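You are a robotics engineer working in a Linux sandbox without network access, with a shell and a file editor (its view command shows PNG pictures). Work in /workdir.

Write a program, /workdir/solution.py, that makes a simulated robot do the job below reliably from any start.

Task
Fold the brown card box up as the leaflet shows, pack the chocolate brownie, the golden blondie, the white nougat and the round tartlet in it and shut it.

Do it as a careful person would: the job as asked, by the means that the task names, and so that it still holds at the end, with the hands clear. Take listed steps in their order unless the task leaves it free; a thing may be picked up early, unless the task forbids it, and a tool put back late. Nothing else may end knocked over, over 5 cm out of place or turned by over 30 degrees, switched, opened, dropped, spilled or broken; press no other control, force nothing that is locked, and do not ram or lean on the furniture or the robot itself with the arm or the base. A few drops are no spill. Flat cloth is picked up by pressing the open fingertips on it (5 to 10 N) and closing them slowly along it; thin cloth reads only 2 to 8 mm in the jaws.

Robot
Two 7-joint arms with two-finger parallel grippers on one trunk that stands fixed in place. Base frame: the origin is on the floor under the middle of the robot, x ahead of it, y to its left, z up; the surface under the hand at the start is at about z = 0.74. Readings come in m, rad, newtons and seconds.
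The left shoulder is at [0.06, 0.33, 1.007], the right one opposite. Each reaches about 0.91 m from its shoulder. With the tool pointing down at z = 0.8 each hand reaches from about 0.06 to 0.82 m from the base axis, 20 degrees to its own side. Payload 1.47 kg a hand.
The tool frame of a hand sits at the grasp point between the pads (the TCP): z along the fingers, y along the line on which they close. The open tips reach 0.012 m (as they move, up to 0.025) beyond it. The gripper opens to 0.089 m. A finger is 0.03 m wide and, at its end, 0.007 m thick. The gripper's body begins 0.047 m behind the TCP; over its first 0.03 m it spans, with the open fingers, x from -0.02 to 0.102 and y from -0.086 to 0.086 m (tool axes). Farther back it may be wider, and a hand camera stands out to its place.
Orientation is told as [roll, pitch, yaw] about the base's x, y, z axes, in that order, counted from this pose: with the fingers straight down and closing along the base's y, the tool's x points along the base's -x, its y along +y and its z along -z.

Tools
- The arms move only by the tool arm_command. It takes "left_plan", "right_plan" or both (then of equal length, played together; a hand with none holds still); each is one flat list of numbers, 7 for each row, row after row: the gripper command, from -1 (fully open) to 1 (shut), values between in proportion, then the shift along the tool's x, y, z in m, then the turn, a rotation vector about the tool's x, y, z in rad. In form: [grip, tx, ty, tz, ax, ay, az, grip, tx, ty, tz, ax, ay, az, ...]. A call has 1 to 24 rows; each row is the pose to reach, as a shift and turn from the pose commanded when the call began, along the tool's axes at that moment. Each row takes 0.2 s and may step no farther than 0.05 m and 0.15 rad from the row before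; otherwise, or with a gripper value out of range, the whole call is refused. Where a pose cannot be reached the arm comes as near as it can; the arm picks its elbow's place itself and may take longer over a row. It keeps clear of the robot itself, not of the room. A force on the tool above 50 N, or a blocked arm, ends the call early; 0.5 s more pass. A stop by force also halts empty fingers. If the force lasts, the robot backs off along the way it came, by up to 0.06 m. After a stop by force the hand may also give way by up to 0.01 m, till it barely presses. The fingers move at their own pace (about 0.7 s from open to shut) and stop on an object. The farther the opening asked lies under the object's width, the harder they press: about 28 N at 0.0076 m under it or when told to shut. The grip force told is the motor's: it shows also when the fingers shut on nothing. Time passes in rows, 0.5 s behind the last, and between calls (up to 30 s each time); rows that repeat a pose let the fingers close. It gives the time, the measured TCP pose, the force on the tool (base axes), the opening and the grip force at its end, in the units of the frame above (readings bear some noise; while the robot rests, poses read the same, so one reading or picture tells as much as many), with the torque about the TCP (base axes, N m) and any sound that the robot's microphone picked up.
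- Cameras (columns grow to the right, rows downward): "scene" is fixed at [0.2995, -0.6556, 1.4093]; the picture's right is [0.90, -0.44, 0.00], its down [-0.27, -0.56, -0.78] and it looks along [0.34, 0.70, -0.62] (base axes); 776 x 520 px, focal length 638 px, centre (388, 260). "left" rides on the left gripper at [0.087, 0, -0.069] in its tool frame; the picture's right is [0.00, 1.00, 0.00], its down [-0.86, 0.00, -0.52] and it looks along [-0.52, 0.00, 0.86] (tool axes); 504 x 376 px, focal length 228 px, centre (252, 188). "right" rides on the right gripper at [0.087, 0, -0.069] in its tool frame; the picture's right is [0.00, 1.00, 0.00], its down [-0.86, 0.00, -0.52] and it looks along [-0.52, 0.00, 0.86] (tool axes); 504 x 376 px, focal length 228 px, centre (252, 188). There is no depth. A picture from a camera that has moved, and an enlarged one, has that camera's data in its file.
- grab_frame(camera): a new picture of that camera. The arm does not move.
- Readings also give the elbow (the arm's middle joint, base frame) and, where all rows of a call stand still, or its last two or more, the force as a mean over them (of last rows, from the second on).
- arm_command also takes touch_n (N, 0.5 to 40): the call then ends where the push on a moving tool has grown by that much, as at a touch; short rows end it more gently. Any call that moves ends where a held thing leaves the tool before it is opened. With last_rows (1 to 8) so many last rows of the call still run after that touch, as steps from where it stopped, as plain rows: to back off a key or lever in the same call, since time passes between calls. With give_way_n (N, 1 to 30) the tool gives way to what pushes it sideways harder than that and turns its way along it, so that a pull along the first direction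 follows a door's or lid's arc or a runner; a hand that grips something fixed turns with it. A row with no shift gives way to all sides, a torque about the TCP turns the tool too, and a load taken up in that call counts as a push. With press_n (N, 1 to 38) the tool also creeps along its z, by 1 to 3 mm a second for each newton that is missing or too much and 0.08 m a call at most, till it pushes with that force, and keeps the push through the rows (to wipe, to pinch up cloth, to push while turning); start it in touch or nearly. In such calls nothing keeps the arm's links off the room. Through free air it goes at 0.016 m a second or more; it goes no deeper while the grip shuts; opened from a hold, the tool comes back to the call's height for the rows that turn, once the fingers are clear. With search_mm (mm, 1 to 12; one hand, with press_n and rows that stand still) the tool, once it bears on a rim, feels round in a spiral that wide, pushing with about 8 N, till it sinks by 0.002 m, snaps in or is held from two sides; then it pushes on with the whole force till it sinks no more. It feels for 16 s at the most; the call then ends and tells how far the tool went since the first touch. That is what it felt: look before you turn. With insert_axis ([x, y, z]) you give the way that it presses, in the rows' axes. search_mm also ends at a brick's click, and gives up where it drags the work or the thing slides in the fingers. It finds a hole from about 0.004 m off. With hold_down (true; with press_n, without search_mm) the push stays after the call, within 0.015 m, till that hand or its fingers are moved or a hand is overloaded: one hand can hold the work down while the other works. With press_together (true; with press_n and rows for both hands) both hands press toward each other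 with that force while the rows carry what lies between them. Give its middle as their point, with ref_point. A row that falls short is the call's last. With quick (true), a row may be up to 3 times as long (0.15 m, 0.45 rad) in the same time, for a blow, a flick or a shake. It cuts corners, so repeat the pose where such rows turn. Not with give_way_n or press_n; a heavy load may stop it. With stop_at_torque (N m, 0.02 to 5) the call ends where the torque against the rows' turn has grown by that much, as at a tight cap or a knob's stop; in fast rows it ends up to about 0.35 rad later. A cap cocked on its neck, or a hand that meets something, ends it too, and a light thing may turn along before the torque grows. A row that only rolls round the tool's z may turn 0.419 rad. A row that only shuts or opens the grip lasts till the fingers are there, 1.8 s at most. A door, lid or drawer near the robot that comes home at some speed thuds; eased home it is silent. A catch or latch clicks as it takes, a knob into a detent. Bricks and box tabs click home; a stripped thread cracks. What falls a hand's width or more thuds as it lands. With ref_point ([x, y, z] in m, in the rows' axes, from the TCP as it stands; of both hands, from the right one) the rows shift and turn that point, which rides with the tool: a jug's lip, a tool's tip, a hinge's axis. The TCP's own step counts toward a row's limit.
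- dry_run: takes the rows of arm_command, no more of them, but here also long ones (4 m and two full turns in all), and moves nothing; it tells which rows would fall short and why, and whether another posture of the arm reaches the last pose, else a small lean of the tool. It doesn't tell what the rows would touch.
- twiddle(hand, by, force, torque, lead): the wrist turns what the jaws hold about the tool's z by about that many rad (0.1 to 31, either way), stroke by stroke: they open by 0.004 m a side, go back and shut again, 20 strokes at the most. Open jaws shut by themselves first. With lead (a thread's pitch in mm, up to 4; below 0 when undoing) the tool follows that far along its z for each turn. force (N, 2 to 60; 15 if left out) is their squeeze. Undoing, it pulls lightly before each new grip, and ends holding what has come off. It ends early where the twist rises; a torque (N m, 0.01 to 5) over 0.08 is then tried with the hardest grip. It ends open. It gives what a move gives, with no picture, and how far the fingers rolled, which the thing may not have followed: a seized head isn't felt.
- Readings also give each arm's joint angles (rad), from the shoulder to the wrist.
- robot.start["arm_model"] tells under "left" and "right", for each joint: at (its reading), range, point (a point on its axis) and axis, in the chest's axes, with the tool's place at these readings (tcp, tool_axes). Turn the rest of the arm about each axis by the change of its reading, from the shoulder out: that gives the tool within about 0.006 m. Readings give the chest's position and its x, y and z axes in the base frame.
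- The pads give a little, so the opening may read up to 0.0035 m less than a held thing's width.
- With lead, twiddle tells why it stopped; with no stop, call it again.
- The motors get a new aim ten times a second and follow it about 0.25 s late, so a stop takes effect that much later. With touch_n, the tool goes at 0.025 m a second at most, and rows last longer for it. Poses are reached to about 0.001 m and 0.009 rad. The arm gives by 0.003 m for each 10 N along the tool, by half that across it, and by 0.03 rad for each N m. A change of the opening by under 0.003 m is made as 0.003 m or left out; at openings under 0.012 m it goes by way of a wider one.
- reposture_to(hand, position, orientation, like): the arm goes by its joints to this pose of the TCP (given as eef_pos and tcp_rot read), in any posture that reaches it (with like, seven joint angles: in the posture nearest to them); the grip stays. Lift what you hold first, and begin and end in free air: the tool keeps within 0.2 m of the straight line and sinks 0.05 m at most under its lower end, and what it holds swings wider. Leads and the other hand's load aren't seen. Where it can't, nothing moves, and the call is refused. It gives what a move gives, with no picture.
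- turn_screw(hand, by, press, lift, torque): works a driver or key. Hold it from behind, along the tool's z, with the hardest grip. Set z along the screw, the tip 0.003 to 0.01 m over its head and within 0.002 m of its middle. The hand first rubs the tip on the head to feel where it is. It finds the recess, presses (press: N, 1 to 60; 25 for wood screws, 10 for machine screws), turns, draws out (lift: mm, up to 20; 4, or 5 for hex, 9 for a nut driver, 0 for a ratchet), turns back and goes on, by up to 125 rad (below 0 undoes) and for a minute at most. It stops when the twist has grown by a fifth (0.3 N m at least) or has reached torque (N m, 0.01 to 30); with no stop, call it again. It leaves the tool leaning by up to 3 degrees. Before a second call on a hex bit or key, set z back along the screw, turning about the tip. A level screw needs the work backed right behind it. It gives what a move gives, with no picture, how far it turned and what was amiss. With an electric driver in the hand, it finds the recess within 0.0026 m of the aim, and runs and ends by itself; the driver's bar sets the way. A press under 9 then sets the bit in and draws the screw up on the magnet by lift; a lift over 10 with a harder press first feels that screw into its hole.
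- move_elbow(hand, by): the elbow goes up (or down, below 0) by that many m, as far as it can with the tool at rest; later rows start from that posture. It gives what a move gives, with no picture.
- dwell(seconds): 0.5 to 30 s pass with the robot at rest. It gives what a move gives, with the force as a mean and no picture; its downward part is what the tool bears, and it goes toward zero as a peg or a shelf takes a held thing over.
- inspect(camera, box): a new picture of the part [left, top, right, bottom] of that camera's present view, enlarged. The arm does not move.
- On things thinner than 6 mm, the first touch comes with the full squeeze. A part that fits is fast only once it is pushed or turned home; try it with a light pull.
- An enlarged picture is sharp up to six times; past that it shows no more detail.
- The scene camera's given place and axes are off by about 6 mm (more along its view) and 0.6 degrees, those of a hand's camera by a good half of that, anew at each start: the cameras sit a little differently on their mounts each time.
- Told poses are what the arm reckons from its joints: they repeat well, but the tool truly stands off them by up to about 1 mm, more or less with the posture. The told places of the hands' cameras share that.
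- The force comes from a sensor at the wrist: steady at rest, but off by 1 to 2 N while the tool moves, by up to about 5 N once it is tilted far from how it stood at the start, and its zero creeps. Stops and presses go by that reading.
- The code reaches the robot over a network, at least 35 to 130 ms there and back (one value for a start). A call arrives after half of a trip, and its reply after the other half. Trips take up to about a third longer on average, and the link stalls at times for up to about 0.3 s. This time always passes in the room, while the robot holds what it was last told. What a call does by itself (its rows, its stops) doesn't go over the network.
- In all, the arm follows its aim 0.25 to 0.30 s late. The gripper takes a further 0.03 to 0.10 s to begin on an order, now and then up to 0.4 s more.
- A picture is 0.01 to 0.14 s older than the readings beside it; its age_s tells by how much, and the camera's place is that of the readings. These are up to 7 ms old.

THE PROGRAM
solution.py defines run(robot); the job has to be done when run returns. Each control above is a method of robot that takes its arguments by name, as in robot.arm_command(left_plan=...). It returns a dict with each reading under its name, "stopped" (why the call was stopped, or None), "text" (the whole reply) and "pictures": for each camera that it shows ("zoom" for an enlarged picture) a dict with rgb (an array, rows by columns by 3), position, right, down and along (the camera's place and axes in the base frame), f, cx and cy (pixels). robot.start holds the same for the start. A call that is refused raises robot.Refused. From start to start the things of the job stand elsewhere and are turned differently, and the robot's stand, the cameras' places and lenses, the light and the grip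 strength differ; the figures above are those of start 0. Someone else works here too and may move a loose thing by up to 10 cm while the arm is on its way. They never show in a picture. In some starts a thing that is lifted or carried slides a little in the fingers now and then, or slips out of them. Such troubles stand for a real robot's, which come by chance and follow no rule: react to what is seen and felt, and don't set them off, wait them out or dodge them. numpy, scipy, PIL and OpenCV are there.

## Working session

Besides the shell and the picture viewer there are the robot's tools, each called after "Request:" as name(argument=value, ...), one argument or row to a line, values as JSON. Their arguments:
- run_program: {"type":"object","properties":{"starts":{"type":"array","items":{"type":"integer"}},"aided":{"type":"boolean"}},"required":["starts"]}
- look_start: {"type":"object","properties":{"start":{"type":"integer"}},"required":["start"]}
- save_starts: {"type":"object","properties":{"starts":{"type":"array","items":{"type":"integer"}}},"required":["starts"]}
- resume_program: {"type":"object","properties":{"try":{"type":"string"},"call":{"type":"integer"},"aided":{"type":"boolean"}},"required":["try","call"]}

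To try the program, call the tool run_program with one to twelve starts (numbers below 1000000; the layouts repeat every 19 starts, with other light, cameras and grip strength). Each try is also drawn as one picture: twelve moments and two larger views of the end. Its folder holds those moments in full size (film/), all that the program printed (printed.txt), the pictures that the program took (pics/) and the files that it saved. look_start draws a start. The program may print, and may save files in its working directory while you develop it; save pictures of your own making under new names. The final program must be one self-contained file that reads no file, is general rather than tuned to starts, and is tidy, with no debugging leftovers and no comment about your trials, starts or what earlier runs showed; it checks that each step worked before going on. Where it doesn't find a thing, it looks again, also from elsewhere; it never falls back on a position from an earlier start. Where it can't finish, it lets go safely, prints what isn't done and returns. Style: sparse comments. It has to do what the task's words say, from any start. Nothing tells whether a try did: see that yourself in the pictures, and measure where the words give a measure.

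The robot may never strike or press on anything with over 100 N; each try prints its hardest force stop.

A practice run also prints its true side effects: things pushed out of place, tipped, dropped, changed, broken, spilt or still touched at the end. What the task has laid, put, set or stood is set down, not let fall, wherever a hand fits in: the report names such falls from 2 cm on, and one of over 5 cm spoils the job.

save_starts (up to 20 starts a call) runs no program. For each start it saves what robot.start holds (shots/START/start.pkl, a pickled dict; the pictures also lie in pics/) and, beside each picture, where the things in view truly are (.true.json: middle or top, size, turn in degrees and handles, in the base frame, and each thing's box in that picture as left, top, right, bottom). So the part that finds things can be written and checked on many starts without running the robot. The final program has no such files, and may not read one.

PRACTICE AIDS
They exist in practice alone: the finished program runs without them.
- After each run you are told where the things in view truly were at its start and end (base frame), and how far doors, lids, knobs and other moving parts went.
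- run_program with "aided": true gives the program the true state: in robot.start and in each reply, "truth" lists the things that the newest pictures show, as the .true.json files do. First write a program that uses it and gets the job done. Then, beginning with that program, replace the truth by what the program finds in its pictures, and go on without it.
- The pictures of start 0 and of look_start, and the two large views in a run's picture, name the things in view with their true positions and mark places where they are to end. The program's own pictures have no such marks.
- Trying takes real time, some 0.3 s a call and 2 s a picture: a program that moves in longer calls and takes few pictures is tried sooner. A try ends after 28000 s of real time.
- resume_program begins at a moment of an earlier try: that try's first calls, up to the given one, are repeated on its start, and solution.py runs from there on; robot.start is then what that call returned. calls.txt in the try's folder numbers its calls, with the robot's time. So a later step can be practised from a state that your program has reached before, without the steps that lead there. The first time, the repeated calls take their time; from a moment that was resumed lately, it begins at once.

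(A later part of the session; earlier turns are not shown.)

Request:
run_program(
  starts=[0,1,2,3,4,5,6,7,8,9,10,146],
  aided=true,
)

```text
start 0: the program ran to its end; ended at 100 s after 57 calls; force stops 0; side effects: none; picture: runs/081_start0/film.png
truly, at the start (base frame, m): brown card box middle [0.552, -0.172, 0.741], turned -98.0 degrees; chocolate brownie middle [0.665, 0.176, 0.76], turned 151.0 degrees; brown card box inside top [0.553, -0.172, 0.743], turned -98.0 degrees; golden blondie middle [0.589, 0.224, 0.76], turned 141.0 degrees; white nougat middle [0.617, 0.1, 0.76], turned 144.0 degrees; round tartlet middle [0.541, 0.148, 0.76], turned 147.0 degrees; square board middle [0.603, 0.162, 0.745], turned 147.0 degrees; brown card box inner wall middle [0.403, -0.151, 0.741], turned to 0.0 degrees (shut 90.0, open 0.0); brown card box wall top middle [0.428, -0.154, 0.741], turned to -0.0 degrees (shut 90.0, open 0.0); brown card box left front ear middle [0.466, -0.05, 0.741], turned to -0.0 degrees (shut 90.0, open 0.0); brown card box front wall middle [0.453, -0.158, 0.741], turned to -0.0 degrees (shut 90.0, open 0.0); brown card box right front ear middle [0.436, -0.266, 0.741], turned to -0.0 degrees (shut 90.0, open 0.0); brown card box left side middle [0.567, -0.063, 0.741], turned to 0.0 degrees (shut 90.0, open 0.0); brown card box right side middle [0.537, -0.28, 0.741], turned to 0.0 degrees (shut 90.0, open 0.0); brown card box left back ear middle [0.664, -0.077, 0.741], turned to 0.0 degrees (shut 90.0, open 0.0); brown card box back wall middle [0.65, -0.185, 0.741], turned to -0.0 degrees (shut 90.0, open 0.0)
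truly, at the end (base frame, m): brown card box middle [0.552, -0.172, 0.741], turned -98.0 degrees; chocolate brownie middle [0.65, 0.151, 0.76], turned 151.0 degrees; brown card box inside top [0.553, -0.172, 0.743], turned -98.0 degrees; golden blondie middle [0.589, 0.224, 0.76], turned 141.0 degrees; white nougat middle [0.617, 0.1, 0.76], turned 144.0 degrees; round tartlet middle [0.559, 0.177, 0.76], turned 147.0 degrees; square board middle [0.603, 0.162, 0.745], turned 147.0 degrees; brown card box right front ear middle [0.436, -0.266, 0.741], turned to -0.0 degrees (shut 90.0, open 0.0); brown card box right side middle [0.537, -0.28, 0.741], turned to 0.0 degrees (shut 90.0, open 0.0); brown card box left side middle [0.567, -0.063, 0.741], turned to 0.0 degrees (shut 90.0, open 0.0); brown card box left front ear middle [0.466, -0.05, 0.741], turned to -0.0 degrees (shut 90.0, open 0.0); brown card box left back ear middle [0.664, -0.077, 0.741], turned to 0.0 degrees (shut 90.0, open 0.0); brown card box right back ear middle [0.635, -0.293, 0.741], turned to 0.0 degrees (shut 90.0, open 0.0); brown card box front wall middle [0.453, -0.158, 0.741], turned to -0.0 degrees (shut 90.0, open 0.0); brown card box wall top middle [0.428, -0.154, 0.741], turned to -0.0 degrees (shut 90.0, open 0.0); brown card box inner wall middle [0.403, -0.151, 0.741], turned to 0.0 degrees (shut 90.0, open 0.0)
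truly, parts that move: brown card box inner wall turns from 90 (shut) to 0 (open) degrees: 0 at the start, 0 to 0 on the way, 0 at the end; brown card box wall top turns from 90 (shut) to 0 (open) degrees: -0 at the start, -0 to -0 on the way, -0 at the end; brown card box left front ear turns from 90 (shut) to 0 (open) degrees: -0 at the start, -0 to -0 on the way, -0 at the end; brown card box front wall turns from 90 (shut) to 0 (open) degrees: -0 at the start, -0 to -0 on the way, -0 at the end; brown card box right front ear turns from 90 (shut) to 0 (open) degrees: -0 at the start, -0 to -0 on the way, -0 at the end; brown card box left side turns from 90 (shut) to 0 (open) degrees: 0 at the start, 0 to 0 on the way, 0 at the end; brown card box right side turns from 90 (shut) to 0 (open) degrees: 0 at the start, 0 to 0 on the way, 0 at the end; brown card box left back ear turns from 90 (shut) to 0 (open) degrees: 0 at the start, 0 to 0 on the way, 0 at the end

start 1: the program ran to its end; ended at 95 s after 57 calls; force stops 0; side effects: none; picture: runs/081_start1/film.png
truly, at the start (base frame, m): brown card box middle [0.587, -0.208, 0.741], turned 154.0 degrees; chocolate brownie middle [0.429, 0.156, 0.76], turned -23.0 degrees; brown card box inside top [0.586, -0.209, 0.743], turned 154.0 degrees; golden blondie middle [0.509, 0.116, 0.76], turned -33.0 degrees; white nougat middle [0.47, 0.237, 0.76], turned -30.0 degrees; round tartlet middle [0.55, 0.196, 0.76], turned -27.0 degrees; brown card box right back ear middle [0.446, -0.248, 0.741], turned to 0.0 degrees (shut 90.0, open 0.0); brown card box right side middle [0.489, -0.16, 0.741], turned to 0.0 degrees (shut 90.0, open 0.0); brown card box right lid wing middle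 [0.412, -0.34, 0.741], turned to 0.0 degrees (shut 90.0, open 0.0); brown card box back wall middle [0.543, -0.297, 0.741], turned to -0.0 degrees (shut 90.0, open 0.0); brown card box right front ear middle [0.534, -0.068, 0.741], turned to -0.0 degrees (shut 90.0, open 0.0); brown card box lid middle [0.502, -0.381, 0.741], turned to 0.0 degrees (shut 90.0, open 0.0); square board middle [0.49, 0.176, 0.745], turned -27.0 degrees; brown card box front wall middle [0.631, -0.119, 0.741], turned to -0.0 degrees (shut 90.0, open 0.0); brown card box wall top middle [0.642, -0.096, 0.741], turned to -0.0 degrees (shut 90.0, open 0.0); brown card box lid flap middle [0.462, -0.462, 0.741], turned to 0.0 degrees (shut 90.0, open 0.0)
truly, at the end (base frame, m): brown card box middle [0.587, -0.208, 0.741], turned 154.0 degrees; chocolate brownie middle [0.429, 0.156, 0.76], turned -23.0 degrees; brown card box inside top [0.586, -0.209, 0.743], turned 154.0 degrees; golden blondie middle [0.482, 0.13, 0.76], turned -33.0 degrees; white nougat middle [0.47, 0.237, 0.76], turned -30.0 degrees; round tartlet middle [0.519, 0.212, 0.76], turned -27.0 degrees; square board middle [0.49, 0.176, 0.745], turned -27.0 degrees; brown card box lid middle [0.502, -0.381, 0.741], turned to 0.0 degrees (shut 90.0, open 0.0); brown card box lid flap middle [0.462, -0.462, 0.741], turned to 0.0 degrees (shut 90.0, open 0.0); brown card box right lid wing middle [0.412, -0.34, 0.741], turned to 0.0 degrees (shut 90.0, open 0.0); brown card box back wall middle [0.543, -0.297, 0.741], turned to -0.0 degrees (shut 90.0, open 0.0); brown card box left lid wing middle [0.59, -0.428, 0.741], turned to 0.0 degrees (shut 90.0, open 0.0); brown card box right back ear middle [0.446, -0.248,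 0.741], turned to 0.0 degrees (shut 90.0, open 0.0); brown card box right front ear middle [0.534, -0.068, 0.741], turned to -0.0 degrees (shut 90.0, open 0.0); brown card box left back ear middle [0.641, -0.344, 0.741], turned to 0.0 degrees (shut 90.0, open 0.0); brown card box right side middle [0.489, -0.16, 0.741], turned to 0.0 degrees (shut 90.0, open 0.0)
truly, parts that move: brown card box right back ear turns from 90 (shut) to 0 (open) degrees: 0 at the start, 0 to 0 on the way, 0 at the end; brown card box right side turns from 90 (shut) to 0 (open) degrees: 0 at the start, 0 to 0 on the way, 0 at the end; brown card box right lid wing turns from 90 (shut) to 0 (open) degrees: 0 at the start, 0 to 0 on the way, 0 at the end; brown card box back wall turns from 90 (shut) to 0 (open) degrees: -0 at the start, -0 to -0 on the way, -0 at the end; brown card box right front ear turns from 90 (shut) to 0 (open) degrees: -0 at the start, -0 to -0 on the way, -0 at the end; brown card box lid turns from 90 (shut) to 0 (open) degrees: 0 at the start, 0 to 0 on the way, 0 at the end; brown card box front wall turns from 90 (shut) to 0 (open) degrees: -0 at the start, -0 to -0 on the way, -0 at the end; brown card box wall top turns from 90 (shut) to 0 (open) degrees: -0 at the start, -0 to -0 on the way, -0 at the end

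start 2: the program ran to its end; ended at 93 s after 57 calls; force stops 0; side effects: none; picture: runs/081_start2/film.png
truly, at the start (base frame, m): brown card box middle [0.539, -0.055, 0.741], turned -86.0 degrees; chocolate brownie middle [0.549, 0.183, 0.76], turned 7.0 degrees; brown card box inside top [0.541, -0.055, 0.743], turned -86.0 degrees; golden blondie middle [0.639, 0.188, 0.76], turned -3.0 degrees; white nougat middle [0.544, 0.273, 0.76], turned 0.0 degrees; round tartlet middle [0.633, 0.278, 0.76], turned 3.0 degrees; brown card box inner wall middle [0.389, -0.064, 0.741], turned to -0.0 degrees (shut 90.0, open 0.0); brown card box wall top middle [0.414, -0.063, 0.741], turned to -0.0 degrees (shut 90.0, open 0.0); brown card box front wall middle [0.44, -0.061, 0.741], turned to -0.0 degrees (shut 90.0, open 0.0); brown card box right front ear middle [0.445, -0.17, 0.741], turned to -0.0 degrees (shut 90.0, open 0.0); brown card box left front ear middle [0.431, 0.048, 0.741], turned to -0.0 degrees (shut 90.0, open 0.0); square board middle [0.591, 0.231, 0.745], turned 3.0 degrees; brown card box right side middle [0.546, -0.164, 0.741], turned to 0.0 degrees (shut 90.0, open 0.0); brown card box left side middle [0.533, 0.054, 0.741], turned to 0.0 degrees (shut 90.0, open 0.0); brown card box back wall middle [0.638, -0.049, 0.741], turned to -0.0 degrees (shut 90.0, open 0.0); brown card box right back ear middle [0.645, -0.158, 0.741], turned to 0.0 degrees (shut 90.0, open 0.0)
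truly, at the end (base frame, m): brown card box middle [0.539, -0.055, 0.741], turned -86.0 degrees; chocolate brownie middle [0.583, 0.186, 0.76], turned 7.0 degrees; golden blondie middle [0.639, 0.188, 0.76], turned -3.0 degrees; white nougat middle [0.572, 0.276, 0.76], turned 0.0 degrees; round tartlet middle [0.633, 0.278, 0.76], turned 3.0 degrees; square board middle [0.591, 0.231, 0.745], turned 3.0 degrees; brown card box left back ear middle [0.631, 0.06, 0.741], turned to 0.0 degrees (shut 90.0, open 0.0); brown card box left lid wing middle [0.729, 0.056, 0.741], turned to 0.0 degrees (shut 90.0, open 0.0); brown card box left front ear middle [0.431, 0.048, 0.741], turned to -0.0 degrees (shut 90.0, open 0.0); brown card box back wall middle [0.638, -0.049, 0.741], turned to -0.0 degrees (shut 90.0, open 0.0); brown card box right front ear middle [0.445, -0.17, 0.741], turned to -0.0 degrees (shut 90.0, open 0.0); brown card box lid middle [0.732, -0.043, 0.741], turned to 0.0 degrees (shut 90.0, open 0.0); brown card box right side middle [0.546, -0.164, 0.741], turned to 0.0 degrees (shut 90.0, open 0.0); brown card box lid flap middle [0.822, -0.038, 0.741], turned to 0.0 degrees (shut 90.0, open 0.0); brown card box front wall middle [0.44, -0.061, 0.741], turned to -0.0 degrees (shut 90.0, open 0.0); brown card box right back ear middle [0.645, -0.158, 0.741], turned to 0.0 degrees (shut 90.0, open 0.0)
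truly, parts that move: brown card box inner wall turns from 90 (shut) to 0 (open) degrees: -0 at the start, -0 to -0 on the way, -0 at the end; brown card box wall top turns from 90 (shut) to 0 (open) degrees: -0 at the start, -0 to -0 on the way, -0 at the end; brown card box front wall turns from 90 (shut) to 0 (open) degrees: -0 at the start, -0 to -0 on the way, -0 at the end; brown card box right front ear turns from 90 (shut) to 0 (open) degrees: -0 at the start, -0 to -0 on the way, -0 at the end; brown card box left front ear turns from 90 (shut) to 0 (open) degrees: -0 at the start, -0 to -0 on the way, -0 at the end; brown card box right side turns from 90 (shut) to 0 (open) degrees: 0 at the start, 0 to 0 on the way, 0 at the end; brown card box left side turns from 90 (shut) to 0 (open) degrees: 0 at the start, 0 to 0 on the way, 0 at the end; brown card box back wall turns from 90 (shut) to 0 (open) degrees: -0 at the start, -0 to -0 on the way, -0 at the end

start 3: the program ran to its end; ended at 100 s after 58 calls; force stops 0; side effects: none; picture: runs/081_start3/film.png
truly, at the start (base frame, m): brown card box middle [0.493, -0.055, 0.741], turned -148.0 degrees; chocolate brownie middle [0.401, 0.326, 0.76], turned -67.0 degrees; brown card box inside top [0.494, -0.056, 0.743], turned -148.0 degrees; golden blondie middle [0.43, 0.241, 0.76], turned -77.0 degrees; white nougat middle [0.486, 0.356, 0.76], turned -74.0 degrees; round tartlet middle [0.515, 0.27, 0.76], turned -71.0 degrees; square board middle [0.458, 0.298, 0.745], turned -71.0 degrees; brown card box front wall middle [0.44, 0.029, 0.741], turned to -0.0 degrees (shut 90.0, open 0.0); brown card box wall top middle [0.426, 0.051, 0.741], turned to -0.0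 degrees (shut 90.0, open 0.0); brown card box inner wall middle [0.413, 0.073, 0.741], turned to 0.0 degrees (shut 90.0, open 0.0); brown card box right front ear middle [0.347, -0.027, 0.741], turned to -0.0 degrees (shut 90.0, open 0.0); brown card box right side middle [0.4, -0.113, 0.741], turned to 0.0 degrees (shut 90.0, open 0.0); brown card box left front ear middle [0.531, 0.089, 0.741], turned to -0.0 degrees (shut 90.0, open 0.0); brown card box left side middle [0.585, 0.003, 0.741], turned to 0.0 degrees (shut 90.0, open 0.0); brown card box back wall middle [0.546, -0.139, 0.741], turned to -0.0 degrees (shut 90.0, open 0.0); brown card box right back ear middle [0.453, -0.196, 0.741], turned to 0.0 degrees (shut 90.0, open 0.0)
truly, at the end (base frame, m): brown card box middle [0.493, -0.055, 0.741], turned -148.0 degrees; chocolate brownie middle [0.401, 0.326, 0.76], turned -67.0 degrees; brown card box inside top [0.494, -0.056, 0.743], turned -148.0 degrees; golden blondie middle [0.42, 0.271, 0.76], turned -77.0 degrees; white nougat middle [0.486, 0.356, 0.76], turned -74.0 degrees; round tartlet middle [0.506, 0.298, 0.76], turned -71.0 degrees; square board middle [0.458, 0.298, 0.745], turned -71.0 degrees; brown card box left front ear middle [0.531, 0.089, 0.741], turned to -0.0 degrees (shut 90.0, open 0.0); brown card box right lid wing middle [0.513, -0.274, 0.741], turned to 0.0 degrees (shut 90.0, open 0.0); brown card box inner wall middle [0.413, 0.073, 0.741], turned to 0.0 degrees (shut 90.0, open 0.0); brown card box right back ear middle [0.453, -0.196, 0.741], turned to 0.0 degrees (shut 90.0, open 0.0); brown card box wall top middle [0.426, 0.051, 0.741], turned to -0.0 degrees (shut 90.0, open 0.0); brown card box lid flap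 middle [0.643, -0.294, 0.741], turned to 0.0 degrees (shut 90.0, open 0.0); brown card box lid middle [0.596, -0.219, 0.741], turned to 0.0 degrees (shut 90.0, open 0.0); brown card box front wall middle [0.44, 0.029, 0.741], turned to -0.0 degrees (shut 90.0, open 0.0); brown card box back wall middle [0.546, -0.139, 0.741], turned to -0.0 degrees (shut 90.0, open 0.0)
truly, parts that move: brown card box front wall turns from 90 (shut) to 0 (open) degrees: -0 at the start, -0 to -0 on the way, -0 at the end; brown card box wall top turns from 90 (shut) to 0 (open) degrees: -0 at the start, -0 to -0 on the way, -0 at the end; brown card box inner wall turns from 90 (shut) to 0 (open) degrees: 0 at the start, 0 to 0 on the way, 0 at the end; brown card box right front ear turns from 90 (shut) to 0 (open) degrees: -0 at the start, -0 to -0 on the way, -0 at the end; brown card box right side turns from 90 (shut) to 0 (open) degrees: 0 at the start, 0 to 0 on the way, 0 at the end; brown card box left front ear turns from 90 (shut) to 0 (open) degrees: -0 at the start, -0 to -0 on the way, -0 at the end; brown card box left side turns from 90 (shut) to 0 (open) degrees: 0 at the start, 0 to 0 on the way, 0 at the end; brown card box back wall turns from 90 (shut) to 0 (open) degrees: -0 at the start, -0 to -0 on the way, -0 at the end

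start 4: the program ran to its end; ended at 94 s after 56 calls; force stops 0; side effects: none; picture: runs/081_start4/film.png
truly, at the start (base frame, m): brown card box middle [0.55, -0.148, 0.741], turned -176.0 degrees; chocolate brownie middle [0.402, 0.298, 0.76], turned -36.0 degrees; brown card box inside top [0.55, -0.15, 0.743], turned -176.0 degrees; golden blondie middle [0.47, 0.24, 0.76], turned -46.0 degrees; white nougat middle [0.459, 0.367, 0.76], turned -43.0 degrees; round tartlet middle [0.528, 0.309, 0.76], turned -40.0 degrees; brown card box right side middle [0.441, -0.155, 0.741], turned to 0.0 degrees (shut 90.0, open 0.0); brown card box right front ear middle [0.435, -0.054, 0.741], turned to -0.0 degrees (shut 90.0, open 0.0); brown card box front wall middle [0.544, -0.049, 0.741], turned to -0.0 degrees (shut 90.0, open 0.0); brown card box wall top middle [0.542, -0.023, 0.741], turned to -0.0 degrees (shut 90.0, open 0.0); brown card box right back ear middle [0.447, -0.254, 0.741], turned to 0.0 degrees (shut 90.0, open 0.0); brown card box inner wall middle [0.54, 0.002, 0.741], turned to 0.0 degrees (shut 90.0, open 0.0); square board middle [0.465, 0.304, 0.745], turned -40.0 degrees; brown card box back wall middle [0.556, -0.247, 0.741], turned to -0.0 degrees (shut 90.0, open 0.0); brown card box left side middle [0.659, -0.141, 0.741], turned to 0.0 degrees (shut 90.0, open 0.0); brown card box left front ear middle [0.652, -0.04, 0.741], turned to -0.0 degrees (shut 90.0, open 0.0)
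truly, at the end (base frame, m): brown card box middle [0.55, -0.148, 0.741], turned -176.0 degrees; chocolate brownie middle [0.402, 0.298, 0.76], turned -36.0 degrees; brown card box inside top [0.55, -0.15, 0.743], turned -176.0 degrees; golden blondie middle [0.45, 0.258, 0.76], turned -46.0 degrees; white nougat middle [0.46, 0.367, 0.76], turned -43.0 degrees; round tartlet middle [0.501, 0.332, 0.76], turned -40.0 degrees; square board middle [0.465, 0.304, 0.745], turned -40.0 degrees; brown card box right lid wing middle [0.464, -0.35, 0.741], turned to 0.0 degrees (shut 90.0, open 0.0); brown card box lid flap middle [0.568, -0.431, 0.741], turned to 0.0 degrees (shut 90.0, open 0.0); brown card box lid middle [0.562, -0.341, 0.741], turned to 0.0 degrees (shut 90.0, open 0.0); brown card box right back ear middle [0.447, -0.254, 0.741], turned to 0.0 degrees (shut 90.0, open 0.0); brown card box back wall middle [0.556, -0.247, 0.741], turned to -0.0 degrees (shut 90.0, open 0.0); brown card box left lid wing middle [0.661, -0.338, 0.741], turned to 0.0 degrees (shut 90.0, open 0.0); brown card box right side middle [0.441, -0.155, 0.741], turned to 0.0 degrees (shut 90.0, open 0.0); brown card box inner wall middle [0.54, 0.002, 0.741], turned to 0.0 degrees (shut 90.0, open 0.0); brown card box wall top middle [0.542, -0.023, 0.741], turned to -0.0 degrees (shut 90.0, open 0.0)
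truly, parts that move: brown card box right side turns from 90 (shut) to 0 (open) degrees: 0 at the start, 0 to 0 on the way, 0 at the end; brown card box right front ear turns from 90 (shut) to 0 (open) degrees: -0 at the start, -0 to -0 on the way, -0 at the end; brown card box front wall turns from 90 (shut) to 0 (open) degrees: -0 at the start, -0 to -0 on the way, -0 at the end; brown card box wall top turns from 90 (shut) to 0 (open) degrees: -0 at the start, -0 to -0 on the way, -0 at the end; brown card box right back ear turns from 90 (shut) to 0 (open) degrees: 0 at the start, 0 to 0 on the way, 0 at the end; brown card box inner wall turns from 90 (shut) to 0 (open) degrees: 0 at the start, 0 to 0 on the way, 0 at the end; brown card box back wall turns from 90 (shut) to 0 (open) degrees: -0 at the start, -0 to -0 on the way, -0 at the end; brown card box left side turns from 90 (shut) to 0 (open) degrees: 0 at the start, 0 to 0 on the way, 0 at the end

start 5: the program ran to its end; ended at 99 s after 57 calls; force stops 0; side effects: none; picture: runs/081_start5/film.png
truly, at the start (base frame, m): brown card box middle [0.587, -0.106, 0.741], turned 179.0 degrees; chocolate brownie middle [0.61, 0.195, 0.76], turned 34.0 degrees; brown card box inside top [0.587, -0.107, 0.743], turned 179.0 degrees; golden blondie middle [0.688, 0.24, 0.76], turned 24.0 degrees; white nougat middle [0.565, 0.273, 0.76], turned 27.0 degrees; round tartlet middle [0.642, 0.318, 0.76], turned 30.0 degrees; square board middle [0.626, 0.256, 0.745], turned 30.0 degrees; brown card box right side middle [0.477, -0.104, 0.741], turned to 0.0 degrees (shut 90.0, open 0.0); brown card box right front ear middle [0.479, -0.003, 0.741], turned to -0.0 degrees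 (shut 90.0, open 0.0); brown card box right back ear middle [0.477, -0.203, 0.741], turned to 0.0 degrees (shut 90.0, open 0.0); brown card box inner wall middle [0.588, 0.045, 0.741], turned to 0.0 degrees (shut 90.0, open 0.0); brown card box right lid wing middle [0.485, -0.301, 0.741], turned to 0.0 degrees (shut 90.0, open 0.0); brown card box front wall middle [0.588, -0.006, 0.741], turned to -0.0 degrees (shut 90.0, open 0.0); brown card box back wall middle [0.585, -0.205, 0.741], turned to -0.0 degrees (shut 90.0, open 0.0); brown card box wall top middle [0.588, 0.019, 0.741], turned to -0.0 degrees (shut 90.0, open 0.0); brown card box lid middle [0.584, -0.299, 0.741], turned to 0.0 degrees (shut 90.0, open 0.0)
truly, at the end (base frame, m): brown card box middle [0.587, -0.106, 0.741], turned 179.0 degrees; chocolate brownie middle [0.638, 0.212, 0.76], turned 34.0 degrees; brown card box inside top [0.587, -0.107, 0.743], turned 179.0 degrees; golden blondie middle [0.688, 0.24, 0.76], turned 24.0 degrees; white nougat middle [0.596, 0.291, 0.76], turned 27.0 degrees; round tartlet middle [0.642, 0.318, 0.76], turned 30.0 degrees; square board middle [0.626, 0.256, 0.745], turned 30.0 degrees; brown card box right lid wing middle [0.485, -0.301, 0.741], turned to 0.0 degrees (shut 90.0, open 0.0); brown card box inner wall middle [0.588, 0.045, 0.741], turned to 0.0 degrees (shut 90.0, open 0.0); brown card box lid flap middle [0.583, -0.388, 0.741], turned to 0.0 degrees (shut 90.0, open 0.0); brown card box lid middle [0.584, -0.299, 0.741], turned to 0.0 degrees (shut 90.0, open 0.0); brown card box wall top middle [0.588, 0.019, 0.741], turned to -0.0 degrees (shut 90.0, open 0.0); brown card box right back ear middle [0.477, -0.203, 0.741], turned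 to 0.0 degrees (shut 90.0, open 0.0); brown card box left front ear middle [0.697, -0.005, 0.741], turned to -0.0 degrees (shut 90.0, open 0.0); brown card box front wall middle [0.588, -0.006, 0.741], turned to -0.0 degrees (shut 90.0, open 0.0); brown card box back wall middle [0.585, -0.205, 0.741], turned to -0.0 degrees (shut 90.0, open 0.0)
truly, parts that move: brown card box right side turns from 90 (shut) to 0 (open) degrees: 0 at the start, 0 to 0 on the way, 0 at the end; brown card box right front ear turns from 90 (shut) to 0 (open) degrees: -0 at the start, -0 to -0 on the way, -0 at the end; brown card box right back ear turns from 90 (shut) to 0 (open) degrees: 0 at the start, 0 to 0 on the way, 0 at the end; brown card box inner wall turns from 90 (shut) to 0 (open) degrees: 0 at the start, 0 to 0 on the way, 0 at the end; brown card box right lid wing turns from 90 (shut) to 0 (open) degrees: 0 at the start, 0 to 0 on the way, 0 at the end; brown card box front wall turns from 90 (shut) to 0 (open) degrees: -0 at the start, -0 to -0 on the way, -0 at the end; brown card box back wall turns from 90 (shut) to 0 (open) degrees: -0 at the start, -0 to -0 on the way, -0 at the end; brown card box wall top turns from 90 (shut) to 0 (open) degrees: -0 at the start, -0 to -0 on the way, -0 at the end

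start 6: the program ran to its end; ended at 98 s after 57 calls; force stops 0; side effects: none; picture: runs/081_start6/film.png
truly, at the start (base frame, m): brown card box middle [0.559, -0.205, 0.741], turned 149.0 degrees; chocolate brownie middle [0.738, 0.231, 0.76], turned 142.0 degrees; brown card box inside top [0.558, -0.206, 0.743], turned 149.0 degrees; golden blondie middle [0.672, 0.292, 0.76], turned 132.0 degrees; white nougat middle [0.678, 0.165, 0.76], turned 135.0 degrees; round tartlet middle [0.611, 0.225, 0.76], turned 138.0 degrees; square board middle [0.675, 0.228, 0.745], turned 138.0 degrees; brown card box right side middle [0.465, -0.149, 0.741], turned to 0.0 degrees (shut 90.0, open 0.0); brown card box right back ear middle [0.415, -0.233, 0.741], turned to 0.0 degrees (shut 90.0, open 0.0); brown card box right front ear middle [0.518, -0.061, 0.741], turned to -0.0 degrees (shut 90.0, open 0.0); brown card box back wall middle [0.508, -0.29, 0.741], turned to -0.0 degrees (shut 90.0, open 0.0); brown card box front wall middle [0.61, -0.12, 0.741], turned to -0.0 degrees (shut 90.0, open 0.0); brown card box right lid wing middle [0.373, -0.322, 0.741], turned to 0.0 degrees (shut 90.0, open 0.0); brown card box wall top middle [0.623, -0.097, 0.741], turned to -0.0 degrees (shut 90.0, open 0.0); brown card box inner wall middle [0.637, -0.076, 0.741], turned to 0.0 degrees (shut 90.0, open 0.0); brown card box lid middle [0.46, -0.371, 0.741], turned to -0.0 degrees (shut 90.0, open 0.0)
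truly, at the end (base frame, m): brown card box middle [0.559, -0.205, 0.741], turned 149.0 degrees; chocolate brownie middle [0.738, 0.231, 0.76], turned 142.0 degrees; brown card box inside top [0.558, -0.206, 0.743], turned 149.0 degrees; golden blondie middle [0.699, 0.269, 0.76], turned 132.0 degrees; white nougat middle [0.69, 0.153, 0.76], turned 137.0 degrees; round tartlet middle [0.653, 0.187, 0.76], turned 136.0 degrees; square board middle [0.675, 0.228, 0.745], turned 138.0 degrees; brown card box inner wall middle [0.637, -0.076, 0.741], turned to 0.0 degrees (shut 90.0, open 0.0); brown card box lid middle [0.46, -0.371, 0.741], turned to -0.0 degrees (shut 90.0, open 0.0); brown card box lid flap middle [0.414, -0.447, 0.741], turned to 0.0 degrees (shut 90.0, open 0.0); brown card box wall top middle [0.623, -0.097, 0.741], turned to -0.0 degrees (shut 90.0, open 0.0); brown card box left lid wing middle [0.543, -0.424, 0.741], turned to 0.0 degrees (shut 90.0, open 0.0); brown card box right lid wing middle [0.373, -0.322, 0.741], turned to 0.0 degrees (shut 90.0, open 0.0); brown card box right front ear middle [0.518, -0.061, 0.741], turned to -0.0 degrees (shut 90.0, open 0.0); brown card box back wall middle [0.508, -0.29, 0.741], turned to -0.0 degrees (shut 90.0, open 0.0); brown card box front wall middle [0.61, -0.12, 0.741], turned to -0.0 degrees (shut 90.0, open 0.0)
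truly, parts that move: brown card box right side turns from 90 (shut) to 0 (open) degrees: 0 at the start, 0 to 0 on the way, 0 at the end; brown card box right back ear turns from 90 (shut) to 0 (open) degrees: 0 at the start, 0 to 0 on the way, 0 at the end; brown card box right front ear turns from 90 (shut) to 0 (open) degrees: -0 at the start, -0 to -0 on the way, -0 at the end; brown card box back wall turns from 90 (shut) to 0 (open) degrees: -0 at the start, -0 to -0 on the way, -0 at the end; brown card box front wall turns from 90 (shut) to 0 (open) degrees: -0 at the start, -0 to -0 on the way, -0 at the end; brown card box right lid wing turns from 90 (shut) to 0 (open) degrees: 0 at the start, 0 to 0 on the way, 0 at the end; brown card box wall top turns from 90 (shut) to 0 (open) degrees: -0 at the start, -0 to -0 on the way, -0 at the end; brown card box inner wall turns from 90 (shut) to 0 (open) degrees: 0 at the start, 0 to 0 on the way, 0 at the end

start 7: the program ran to its end; ended at 102 s after 58 calls; force stops 0; side effects: none; picture: runs/081_start7/film.png
truly, at the start (base frame, m): brown card box middle [0.46, -0.278, 0.741], turned 177.0 degrees; chocolate brownie middle [0.597, 0.132, 0.76], turned 130.0 degrees; brown card box inside top [0.46, -0.279, 0.743], turned 177.0 degrees; golden blondie middle [0.544, 0.205, 0.76], turned 120.0 degrees; white nougat middle [0.525, 0.079, 0.76], turned 123.0 degrees; round tartlet middle [0.472, 0.152, 0.76], turned 126.0 degrees; square board middle [0.534, 0.142, 0.745], turned 126.0 degrees; brown card box back wall middle [0.454, -0.377, 0.741], turned to -0.0 degrees (shut 90.0, open 0.0); brown card box left side middle [0.569, -0.284, 0.741], turned to 0.0 degrees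 (shut 90.0, open 0.0); brown card box front wall middle [0.466, -0.179, 0.741], turned to -0.0 degrees (shut 90.0, open 0.0); brown card box right side middle [0.351, -0.271, 0.741], turned to 0.0 degrees (shut 90.0, open 0.0); brown card box left back ear middle [0.563, -0.383, 0.741], turned to 0.0 degrees (shut 90.0, open 0.0); brown card box right back ear middle [0.345, -0.37, 0.741], turned to 0.0 degrees (shut 90.0, open 0.0); brown card box wall top middle [0.468, -0.153, 0.741], turned to -0.0 degrees (shut 90.0, open 0.0); brown card box left front ear middle [0.575, -0.183, 0.741], turned to -0.0 degrees (shut 90.0, open 0.0); brown card box right front ear middle [0.357, -0.17, 0.741], turned to -0.0 degrees (shut 90.0, open 0.0)
truly, at the end (base frame, m): brown card box middle [0.46, -0.278, 0.741], turned 177.0 degrees; chocolate brownie middle [0.597, 0.132, 0.76], turned 130.0 degrees; brown card box inside top [0.46, -0.279, 0.743], turned 177.0 degrees; golden blondie middle [0.565, 0.175, 0.76], turned 120.0 degrees; white nougat middle [0.525, 0.079, 0.76], turned 123.0 degrees; round tartlet middle [0.49, 0.127, 0.76], turned 126.0 degrees; square board middle [0.534, 0.142, 0.745], turned 126.0 degrees; brown card box inner wall middle [0.469, -0.127, 0.741], turned to 0.0 degrees (shut 90.0, open 0.0); brown card box wall top middle [0.468, -0.153, 0.741], turned to -0.0 degrees (shut 90.0, open 0.0); brown card box back wall middle [0.454, -0.377, 0.741], turned to -0.0 degrees (shut 90.0, open 0.0); brown card box lid middle [0.448, -0.471, 0.741], turned to 0.0 degrees (shut 90.0, open 0.0); brown card box right back ear middle [0.345, -0.37, 0.741], turned to 0.0 degrees (shut 90.0, open 0.0); brown card box front wall middle [0.466, -0.179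, 0.741], turned to -0.0 degrees (shut 90.0, open 0.0); brown card box left back ear middle [0.563, -0.383, 0.741], turned to 0.0 degrees (shut 90.0, open 0.0); brown card box left front ear middle [0.575, -0.183, 0.741], turned to -0.0 degrees (shut 90.0, open 0.0); brown card box right lid wing middle [0.349, -0.468, 0.741], turned to 0.0 degrees (shut 90.0, open 0.0)
truly, parts that move: brown card box back wall turns from 90 (shut) to 0 (open) degrees: -0 at the start, -0 to -0 on the way, -0 at the end; brown card box left side turns from 90 (shut) to 0 (open) degrees: 0 at the start, 0 to 0 on the way, 0 at the end; brown card box front wall turns from 90 (shut) to 0 (open) degrees: -0 at the start, -0 to -0 on the way, -0 at the end; brown card box right side turns from 90 (shut) to 0 (open) degrees: 0 at the start, 0 to 0 on the way, 0 at the end; brown card box left back ear turns from 90 (shut) to 0 (open) degrees: 0 at the start, 0 to 0 on the way, 0 at the end; brown card box right back ear turns from 90 (shut) to 0 (open) degrees: 0 at the start, 0 to 0 on the way, 0 at the end; brown card box wall top turns from 90 (shut) to 0 (open) degrees: -0 at the start, -0 to -0 on the way, -0 at the end; brown card box left front ear turns from 90 (shut) to 0 (open) degrees: -0 at the start, -0 to -0 on the way, -0 at the end

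start 8: the program ran to its end; ended at 102 s after 58 calls; force stops 0; side effects: none; picture: runs/081_start8/film.png
truly, at the start (base frame, m): brown card box middle [0.484, -0.279, 0.741], turned -8.0 degrees; chocolate brownie middle [0.554, 0.122, 0.76], turned 57.0 degrees; brown card box inside top [0.484, -0.277, 0.743], turned -8.0 degrees; golden blondie middle [0.609, 0.193, 0.76], turned 47.0 degrees; white nougat middle [0.483, 0.176, 0.76], turned 50.0 degrees; round tartlet middle [0.537, 0.248, 0.76], turned 53.0 degrees; brown card box left back ear middle [0.389, -0.166, 0.741], turned to 0.0 degrees (shut 90.0, open 0.0); brown card box left side middle [0.376, -0.264, 0.741], turned to 0.0 degrees (shut 90.0, open 0.0); brown card box back wall middle [0.497, -0.18, 0.741], turned to -0.0 degrees (shut 90.0, open 0.0); brown card box left lid wing middle [0.412, -0.071, 0.741], turned to 0.0 degrees (shut 90.0, open 0.0); brown card box lid middle [0.51, -0.087, 0.741], turned to 0.0 degrees (shut 90.0, open 0.0); brown card box left front ear middle [0.362, -0.365, 0.741], turned to -0.0 degrees (shut 90.0, open 0.0); square board middle [0.546, 0.185, 0.745], turned 53.0 degrees; brown card box front wall middle [0.471, -0.377, 0.741], turned to -0.0 degrees (shut 90.0, open 0.0); brown card box right back ear middle [0.605, -0.195, 0.741], turned to 0.0 degrees (shut 90.0, open 0.0); brown card box right side middle [0.592, -0.293, 0.741], turned to 0.0 degrees (shut 90.0, open 0.0)
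truly, at the end (base frame, m): brown card box middle [0.484, -0.279, 0.741], turned -8.0 degrees; chocolate brownie middle [0.526, 0.143, 0.76], turned 57.0 degrees; brown card box inside top [0.484, -0.277, 0.743], turned -8.0 degrees; golden blondie middle [0.609, 0.193, 0.76], turned 47.0 degrees; white nougat middle [0.483, 0.176, 0.76], turned 50.0 degrees; round tartlet middle [0.564, 0.227, 0.76], turned 53.0 degrees; square board middle [0.546, 0.185, 0.745], turned 53.0 degrees; brown card box lid flap middle [0.522, 0.002, 0.741], turned to 0.0 degrees (shut 90.0, open 0.0); brown card box wall top middle [0.467, -0.403, 0.741], turned to -0.0 degrees (shut 90.0, open 0.0); brown card box front wall middle [0.471, -0.377, 0.741], turned to -0.0 degrees (shut 90.0, open 0.0); brown card box inner wall middle [0.464, -0.428, 0.741], turned to 0.0 degrees (shut 90.0, open 0.0); brown card box left front ear middle [0.362, -0.365, 0.741], turned to -0.0 degrees (shut 90.0, open 0.0); brown card box right front ear middle [0.579, -0.394, 0.741], turned to -0.0 degrees (shut 90.0, open 0.0); brown card box left side middle [0.376, -0.264, 0.741], turned to 0.0 degrees (shut 90.0, open 0.0); brown card box right lid wing middle [0.608, -0.097, 0.741], turned to 0.0 degrees (shut 90.0, open 0.0); brown card box lid middle [0.51, -0.087, 0.741], turned to 0.0 degrees (shut 90.0, open 0.0)
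truly, parts that move: brown card box left back ear turns from 90 (shut) to 0 (open) degrees: 0 at the start, 0 to 0 on the way, 0 at the end; brown card box left side turns from 90 (shut) to 0 (open) degrees: 0 at the start, 0 to 0 on the way, 0 at the end; brown card box back wall turns from 90 (shut) to 0 (open) degrees: -0 at the start, -0 to -0 on the way, -0 at the end; brown card box left lid wing turns from 90 (shut) to 0 (open) degrees: 0 at the start, 0 to 0 on the way, 0 at the end; brown card box lid turns from 90 (shut) to 0 (open) degrees: 0 at the start, 0 to 0 on the way, 0 at the end; brown card box left front ear turns from 90 (shut) to 0 (open) degrees: -0 at the start, -0 to -0 on the way, -0 at the end; brown card box front wall turns from 90 (shut) to 0 (open) degrees: -0 at the start, -0 to -0 on the way, -0 at the end; brown card box right back ear turns from 90 (shut) to 0 (open) degrees: 0 at the start, 0 to 0 on the way, 0 at the end

start 9: the program ran to its end; ended at 99 s after 57 calls; force stops 0; side effects: none; picture: runs/081_start9/film.png
truly, at the start (base frame, m): brown card box middle [0.422, -0.155, 0.741], turned 172.0 degrees; chocolate brownie middle [0.443, 0.319, 0.76], turned -129.0 degrees; brown card box inside top [0.421, -0.157, 0.743], turned 172.0 degrees; golden blondie middle [0.381, 0.253, 0.76], turned -139.0 degrees; white nougat middle [0.508, 0.257, 0.76], turned -136.0 degrees; round tartlet middle [0.447, 0.191, 0.76], turned -133.0 degrees; brown card box front wall middle [0.435, -0.057, 0.741], turned to -0.0 degrees (shut 90.0, open 0.0); brown card box wall top middle [0.438, -0.031, 0.741], turned to -0.0 degrees (shut 90.0, open 0.0); brown card box inner wall middle [0.442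, -0.006, 0.741], turned to 0.0 degrees (shut 90.0, open 0.0); brown card box left front ear middle [0.543, -0.069, 0.741], turned to -0.0 degrees (shut 90.0, open 0.0); square board middle [0.445, 0.255, 0.745], turned -133.0 degrees; brown card box left side middle [0.53, -0.17, 0.741], turned to 0.0 degrees (shut 90.0, open 0.0); brown card box right front ear middle [0.327, -0.04, 0.741], turned to -0.0 degrees (shut 90.0, open 0.0); brown card box right side middle [0.313, -0.141, 0.741], turned to 0.0 degrees (shut 90.0, open 0.0); brown card box back wall middle [0.408, -0.254, 0.741], turned to -0.0 degrees (shut 90.0, open 0.0); brown card box left back ear middle [0.516, -0.268, 0.741], turned to 0.0 degrees (shut 90.0, open 0.0)
truly, at the end (base frame, m): brown card box middle [0.422, -0.155, 0.741], turned 172.0 degrees; chocolate brownie middle [0.443, 0.319, 0.76], turned -129.0 degrees; brown card box inside top [0.421, -0.157, 0.743], turned 172.0 degrees; golden blondie middle [0.407, 0.229, 0.76], turned -139.0 degrees; white nougat middle [0.484, 0.279, 0.76], turned -136.0 degrees; round tartlet middle [0.447, 0.191, 0.76], turned -133.0 degrees; square board middle [0.445, 0.255, 0.745], turned -133.0 degrees; brown card box inner wall middle [0.442, -0.006, 0.741], turned to 0.0 degrees (shut 90.0, open 0.0); brown card box wall top middle [0.438, -0.031, 0.741], turned to -0.0 degrees (shut 90.0, open 0.0); brown card box front wall middle [0.435, -0.057, 0.741], turned to -0.0 degrees (shut 90.0, open 0.0); brown card box left lid wing middle [0.493, -0.363, 0.741], turned to 0.0 degrees (shut 90.0, open 0.0); brown card box lid flap middle [0.384, -0.436, 0.741], turned to 0.0 degrees (shut 90.0, open 0.0); brown card box lid middle [0.396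, -0.347, 0.741], turned to 0.0 degrees (shut 90.0, open 0.0); brown card box right front ear middle [0.327, -0.04, 0.741], turned to -0.0 degrees (shut 90.0, open 0.0); brown card box left front ear middle [0.543, -0.069, 0.741], turned to -0.0 degrees (shut 90.0, open 0.0); brown card box left back ear middle [0.516, -0.268, 0.741], turned to 0.0 degrees (shut 90.0, open 0.0)
truly, parts that move: brown card box front wall turns from 90 (shut) to 0 (open) degrees: -0 at the start, -0 to -0 on the way, -0 at the end; brown card box wall top turns from 90 (shut) to 0 (open) degrees: -0 at the start, -0 to -0 on the way, -0 at the end; brown card box inner wall turns from 90 (shut) to 0 (open) degrees: 0 at the start, 0 to 0 on the way, 0 at the end; brown card box left front ear turns from 90 (shut) to 0 (open) degrees: -0 at the start, -0 to -0 on the way, -0 at the end; brown card box left side turns from 90 (shut) to 0 (open) degrees: 0 at the start, 0 to 0 on the way, 0 at the end; brown card box right front ear turns from 90 (shut) to 0 (open) degrees: -0 at the start, -0 to -0 on the way, -0 at the end; brown card box right side turns from 90 (shut) to 0 (open) degrees: 0 at the start, 0 to 0 on the way, 0 at the end; brown card box back wall turns from 90 (shut) to 0 (open) degrees: -0 at the start, -0 to -0 on the way, -0 at the end

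start 10: the program ran to its end; ended at 103 s after 57 calls; force stops 0; side effects: none; picture: runs/081_start10/film.png
truly, at the start (base frame, m): brown card box middle [0.623, -0.272, 0.741], turned -155.0 degrees; chocolate brownie middle [0.675, 0.223, 0.76], turned 173.0 degrees; brown card box inside top [0.624, -0.273, 0.743], turned -155.0 degrees; golden blondie middle [0.587, 0.24, 0.76], turned 163.0 degrees; white nougat middle [0.659, 0.135, 0.76], turned 166.0 degrees; round tartlet middle [0.57, 0.151, 0.76], turned 169.0 degrees; square board middle [0.623, 0.187, 0.745], turned 169.0 degrees; brown card box right front ear middle [0.482, -0.225, 0.741], turned to -0.0 degrees (shut 90.0, open 0.0); brown card box inner wall middle [0.56, -0.135, 0.741], turned to 0.0 degrees (shut 90.0, open 0.0); brown card box wall top middle [0.571, -0.158, 0.741], turned to -0.0 degrees (shut 90.0, open 0.0); brown card box front wall middle [0.582, -0.181, 0.741], turned to -0.0 degrees (shut 90.0, open 0.0); brown card box right side middle [0.524, -0.317, 0.741], turned to 0.0 degrees (shut 90.0, open 0.0); brown card box left front ear middle [0.68, -0.134, 0.741], turned to -0.0 degrees (shut 90.0, open 0.0); brown card box right back ear middle [0.566, -0.407, 0.741], turned to 0.0 degrees (shut 90.0, open 0.0); brown card box left side middle [0.722, -0.226, 0.741], turned to 0.0 degrees (shut 90.0, open 0.0); brown card box back wall middle [0.665, -0.362, 0.741], turned to -0.0 degrees (shut 90.0, open 0.0)
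truly, at the end (base frame, m): brown card box middle [0.623, -0.272, 0.741], turned -155.0 degrees; chocolate brownie middle [0.655, 0.236, 0.76], turned 176.0 degrees; brown card box inside top [0.624, -0.273, 0.743], turned -155.0 degrees; golden blondie middle [0.58, 0.207, 0.76], turned 163.0 degrees; white nougat middle [0.665, 0.165, 0.76], turned 166.0 degrees; round tartlet middle [0.57, 0.151, 0.76], turned 169.0 degrees; square board middle [0.623, 0.187, 0.745], turned 169.0 degrees; brown card box right side middle [0.524, -0.317, 0.741], turned to 0.0 degrees (shut 90.0, open 0.0); brown card box right back ear middle [0.566, -0.407, 0.741], turned to 0.0 degrees (shut 90.0, open 0.0); brown card box inner wall middle [0.56, -0.135, 0.741], turned to 0.0 degrees (shut 90.0, open 0.0); brown card box left front ear middle [0.68, -0.134, 0.741], turned to -0.0 degrees (shut 90.0, open 0.0); brown card box wall top middle [0.571, -0.158, 0.741], turned to -0.0 degrees (shut 90.0, open 0.0); brown card box right front ear middle [0.482, -0.225, 0.741], turned to -0.0 degrees (shut 90.0, open 0.0); brown card box right lid wing middle [0.616, -0.491, 0.741], turned to 0.0 degrees (shut 90.0, open 0.0); brown card box front wall middle [0.582, -0.181, 0.741], turned to -0.0 degrees (shut 90.0, open 0.0); brown card box back wall middle [0.665, -0.362, 0.741], turned to -0.0 degrees (shut 90.0, open 0.0)
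truly, parts that move: brown card box right front ear turns from 90 (shut) to 0 (open) degrees: -0 at the start, -0 to -0 on the way, -0 at the end; brown card box inner wall turns from 90 (shut) to 0 (open) degrees: 0 at the start, 0 to 0 on the way, 0 at the end; brown card box wall top turns from 90 (shut) to 0 (open) degrees: -0 at the start, -0 to -0 on the way, -0 at the end; brown card box front wall turns from 90 (shut) to 0 (open) degrees: -0 at the start, -0 to -0 on the way, -0 at the end; brown card box right side turns from 90 (shut) to 0 (open) degrees: 0 at the start, 0 to 0 on the way, 0 at the end; brown card box left front ear turns from 90 (shut) to 0 (open) degrees: -0 at the start, -0 to -0 on the way, -0 at the end; brown card box right back ear turns from 90 (shut) to 0 (open) degrees: 0 at the start, 0 to 0 on the way, 0 at the end; brown card box left side turns from 90 (shut) to 0 (open) degrees: 0 at the start, 0 to 0 on the way, 0 at the end

start 146: the program ran to its end; ended at 98 s after 57 calls; force stops 0; side effects: none; picture: runs/081_start146/film.png
truly, at the start (base frame, m): brown card box middle [0.437, -0.13, 0.741], turned -73.0 degrees; chocolate brownie middle [0.457, 0.206, 0.76], turned -108.0 degrees; brown card box inside top [0.439, -0.129, 0.743], turned -73.0 degrees; golden blondie middle [0.423, 0.123, 0.76], turned -118.0 degrees; white nougat middle [0.54, 0.172, 0.76], turned -115.0 degrees; round tartlet middle [0.506, 0.089, 0.76], turned -112.0 degrees; square board middle [0.481, 0.147, 0.745], turned -112.0 degrees; brown card box right side middle [0.468, -0.234, 0.741], turned to 0.0 degrees (shut 90.0, open 0.0); brown card box front wall middle [0.342, -0.158, 0.741], turned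 to -0.0 degrees (shut 90.0, open 0.0); brown card box right front ear middle [0.371, -0.263, 0.741], turned to -0.0 degrees (shut 90.0, open 0.0); brown card box wall top middle [0.317, -0.165, 0.741], turned to -0.0 degrees (shut 90.0, open 0.0); brown card box back wall middle [0.532, -0.102, 0.741], turned to -0.0 degrees (shut 90.0, open 0.0); brown card box inner wall middle [0.293, -0.173, 0.741], turned to 0.0 degrees (shut 90.0, open 0.0); brown card box right back ear middle [0.563, -0.206, 0.741], turned to 0.0 degrees (shut 90.0, open 0.0); brown card box left side middle [0.406, -0.025, 0.741], turned to 0.0 degrees (shut 90.0, open 0.0); brown card box left front ear middle [0.309, -0.054, 0.741], turned to -0.0 degrees (shut 90.0, open 0.0)
truly, at the end (base frame, m): brown card box middle [0.437, -0.13, 0.741], turned -73.0 degrees; chocolate brownie middle [0.446, 0.176, 0.76], turned -108.0 degrees; brown card box inside top [0.439, -0.129, 0.743], turned -73.0 degrees; golden blondie middle [0.423, 0.123, 0.76], turned -118.0 degrees; white nougat middle [0.529, 0.144, 0.76], turned -115.0 degrees; round tartlet middle [0.506, 0.089, 0.76], turned -112.0 degrees; square board middle [0.481, 0.147, 0.745], turned -112.0 degrees; brown card box left back ear middle [0.501, 0.003, 0.741], turned to 0.0 degrees (shut 90.0, open 0.0); brown card box left lid wing middle [0.597, 0.021, 0.741], turned to 0.0 degrees (shut 90.0, open 0.0); brown card box left side middle [0.406, -0.025, 0.741], turned to 0.0 degrees (shut 90.0, open 0.0); brown card box back wall middle [0.532, -0.102, 0.741], turned to -0.0 degrees (shut 90.0, open 0.0); brown card box lid middle [0.622, -0.075, 0.741], turned to 0.0 degrees (shut 90.0, open 0.0); brown card box lid flap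 middle [0.708, -0.049, 0.741], turned to 0.0 degrees (shut 90.0, open 0.0); brown card box left front ear middle [0.309, -0.054, 0.741], turned to -0.0 degrees (shut 90.0, open 0.0); brown card box right front ear middle [0.371, -0.263, 0.741], turned to -0.0 degrees (shut 90.0, open 0.0); brown card box right lid wing middle [0.653, -0.169, 0.741], turned to 0.0 degrees (shut 90.0, open 0.0)
truly, parts that move: brown card box right side turns from 90 (shut) to 0 (open) degrees: 0 at the start, 0 to 0 on the way, 0 at the end; brown card box front wall turns from 90 (shut) to 0 (open) degrees: -0 at the start, -0 to -0 on the way, -0 at the end; brown card box right front ear turns from 90 (shut) to 0 (open) degrees: -0 at the start, -0 to -0 on the way, -0 at the end; brown card box wall top turns from 90 (shut) to 0 (open) degrees: -0 at the start, -0 to -0 on the way, -0 at the end; brown card box back wall turns from 90 (shut) to 0 (open) degrees: -0 at the start, -0 to -0 on the way, -0 at the end; brown card box inner wall turns from 90 (shut) to 0 (open) degrees: 0 at the start, 0 to 0 on the way, 0 at the end; brown card box right back ear turns from 90 (shut) to 0 (open) degrees: 0 at the start, 0 to 0 on the way, 0 at the end; brown card box left side turns from 90 (shut) to 0 (open) degrees: 0 at the start, 0 to 0 on the way, 0 at the end
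```

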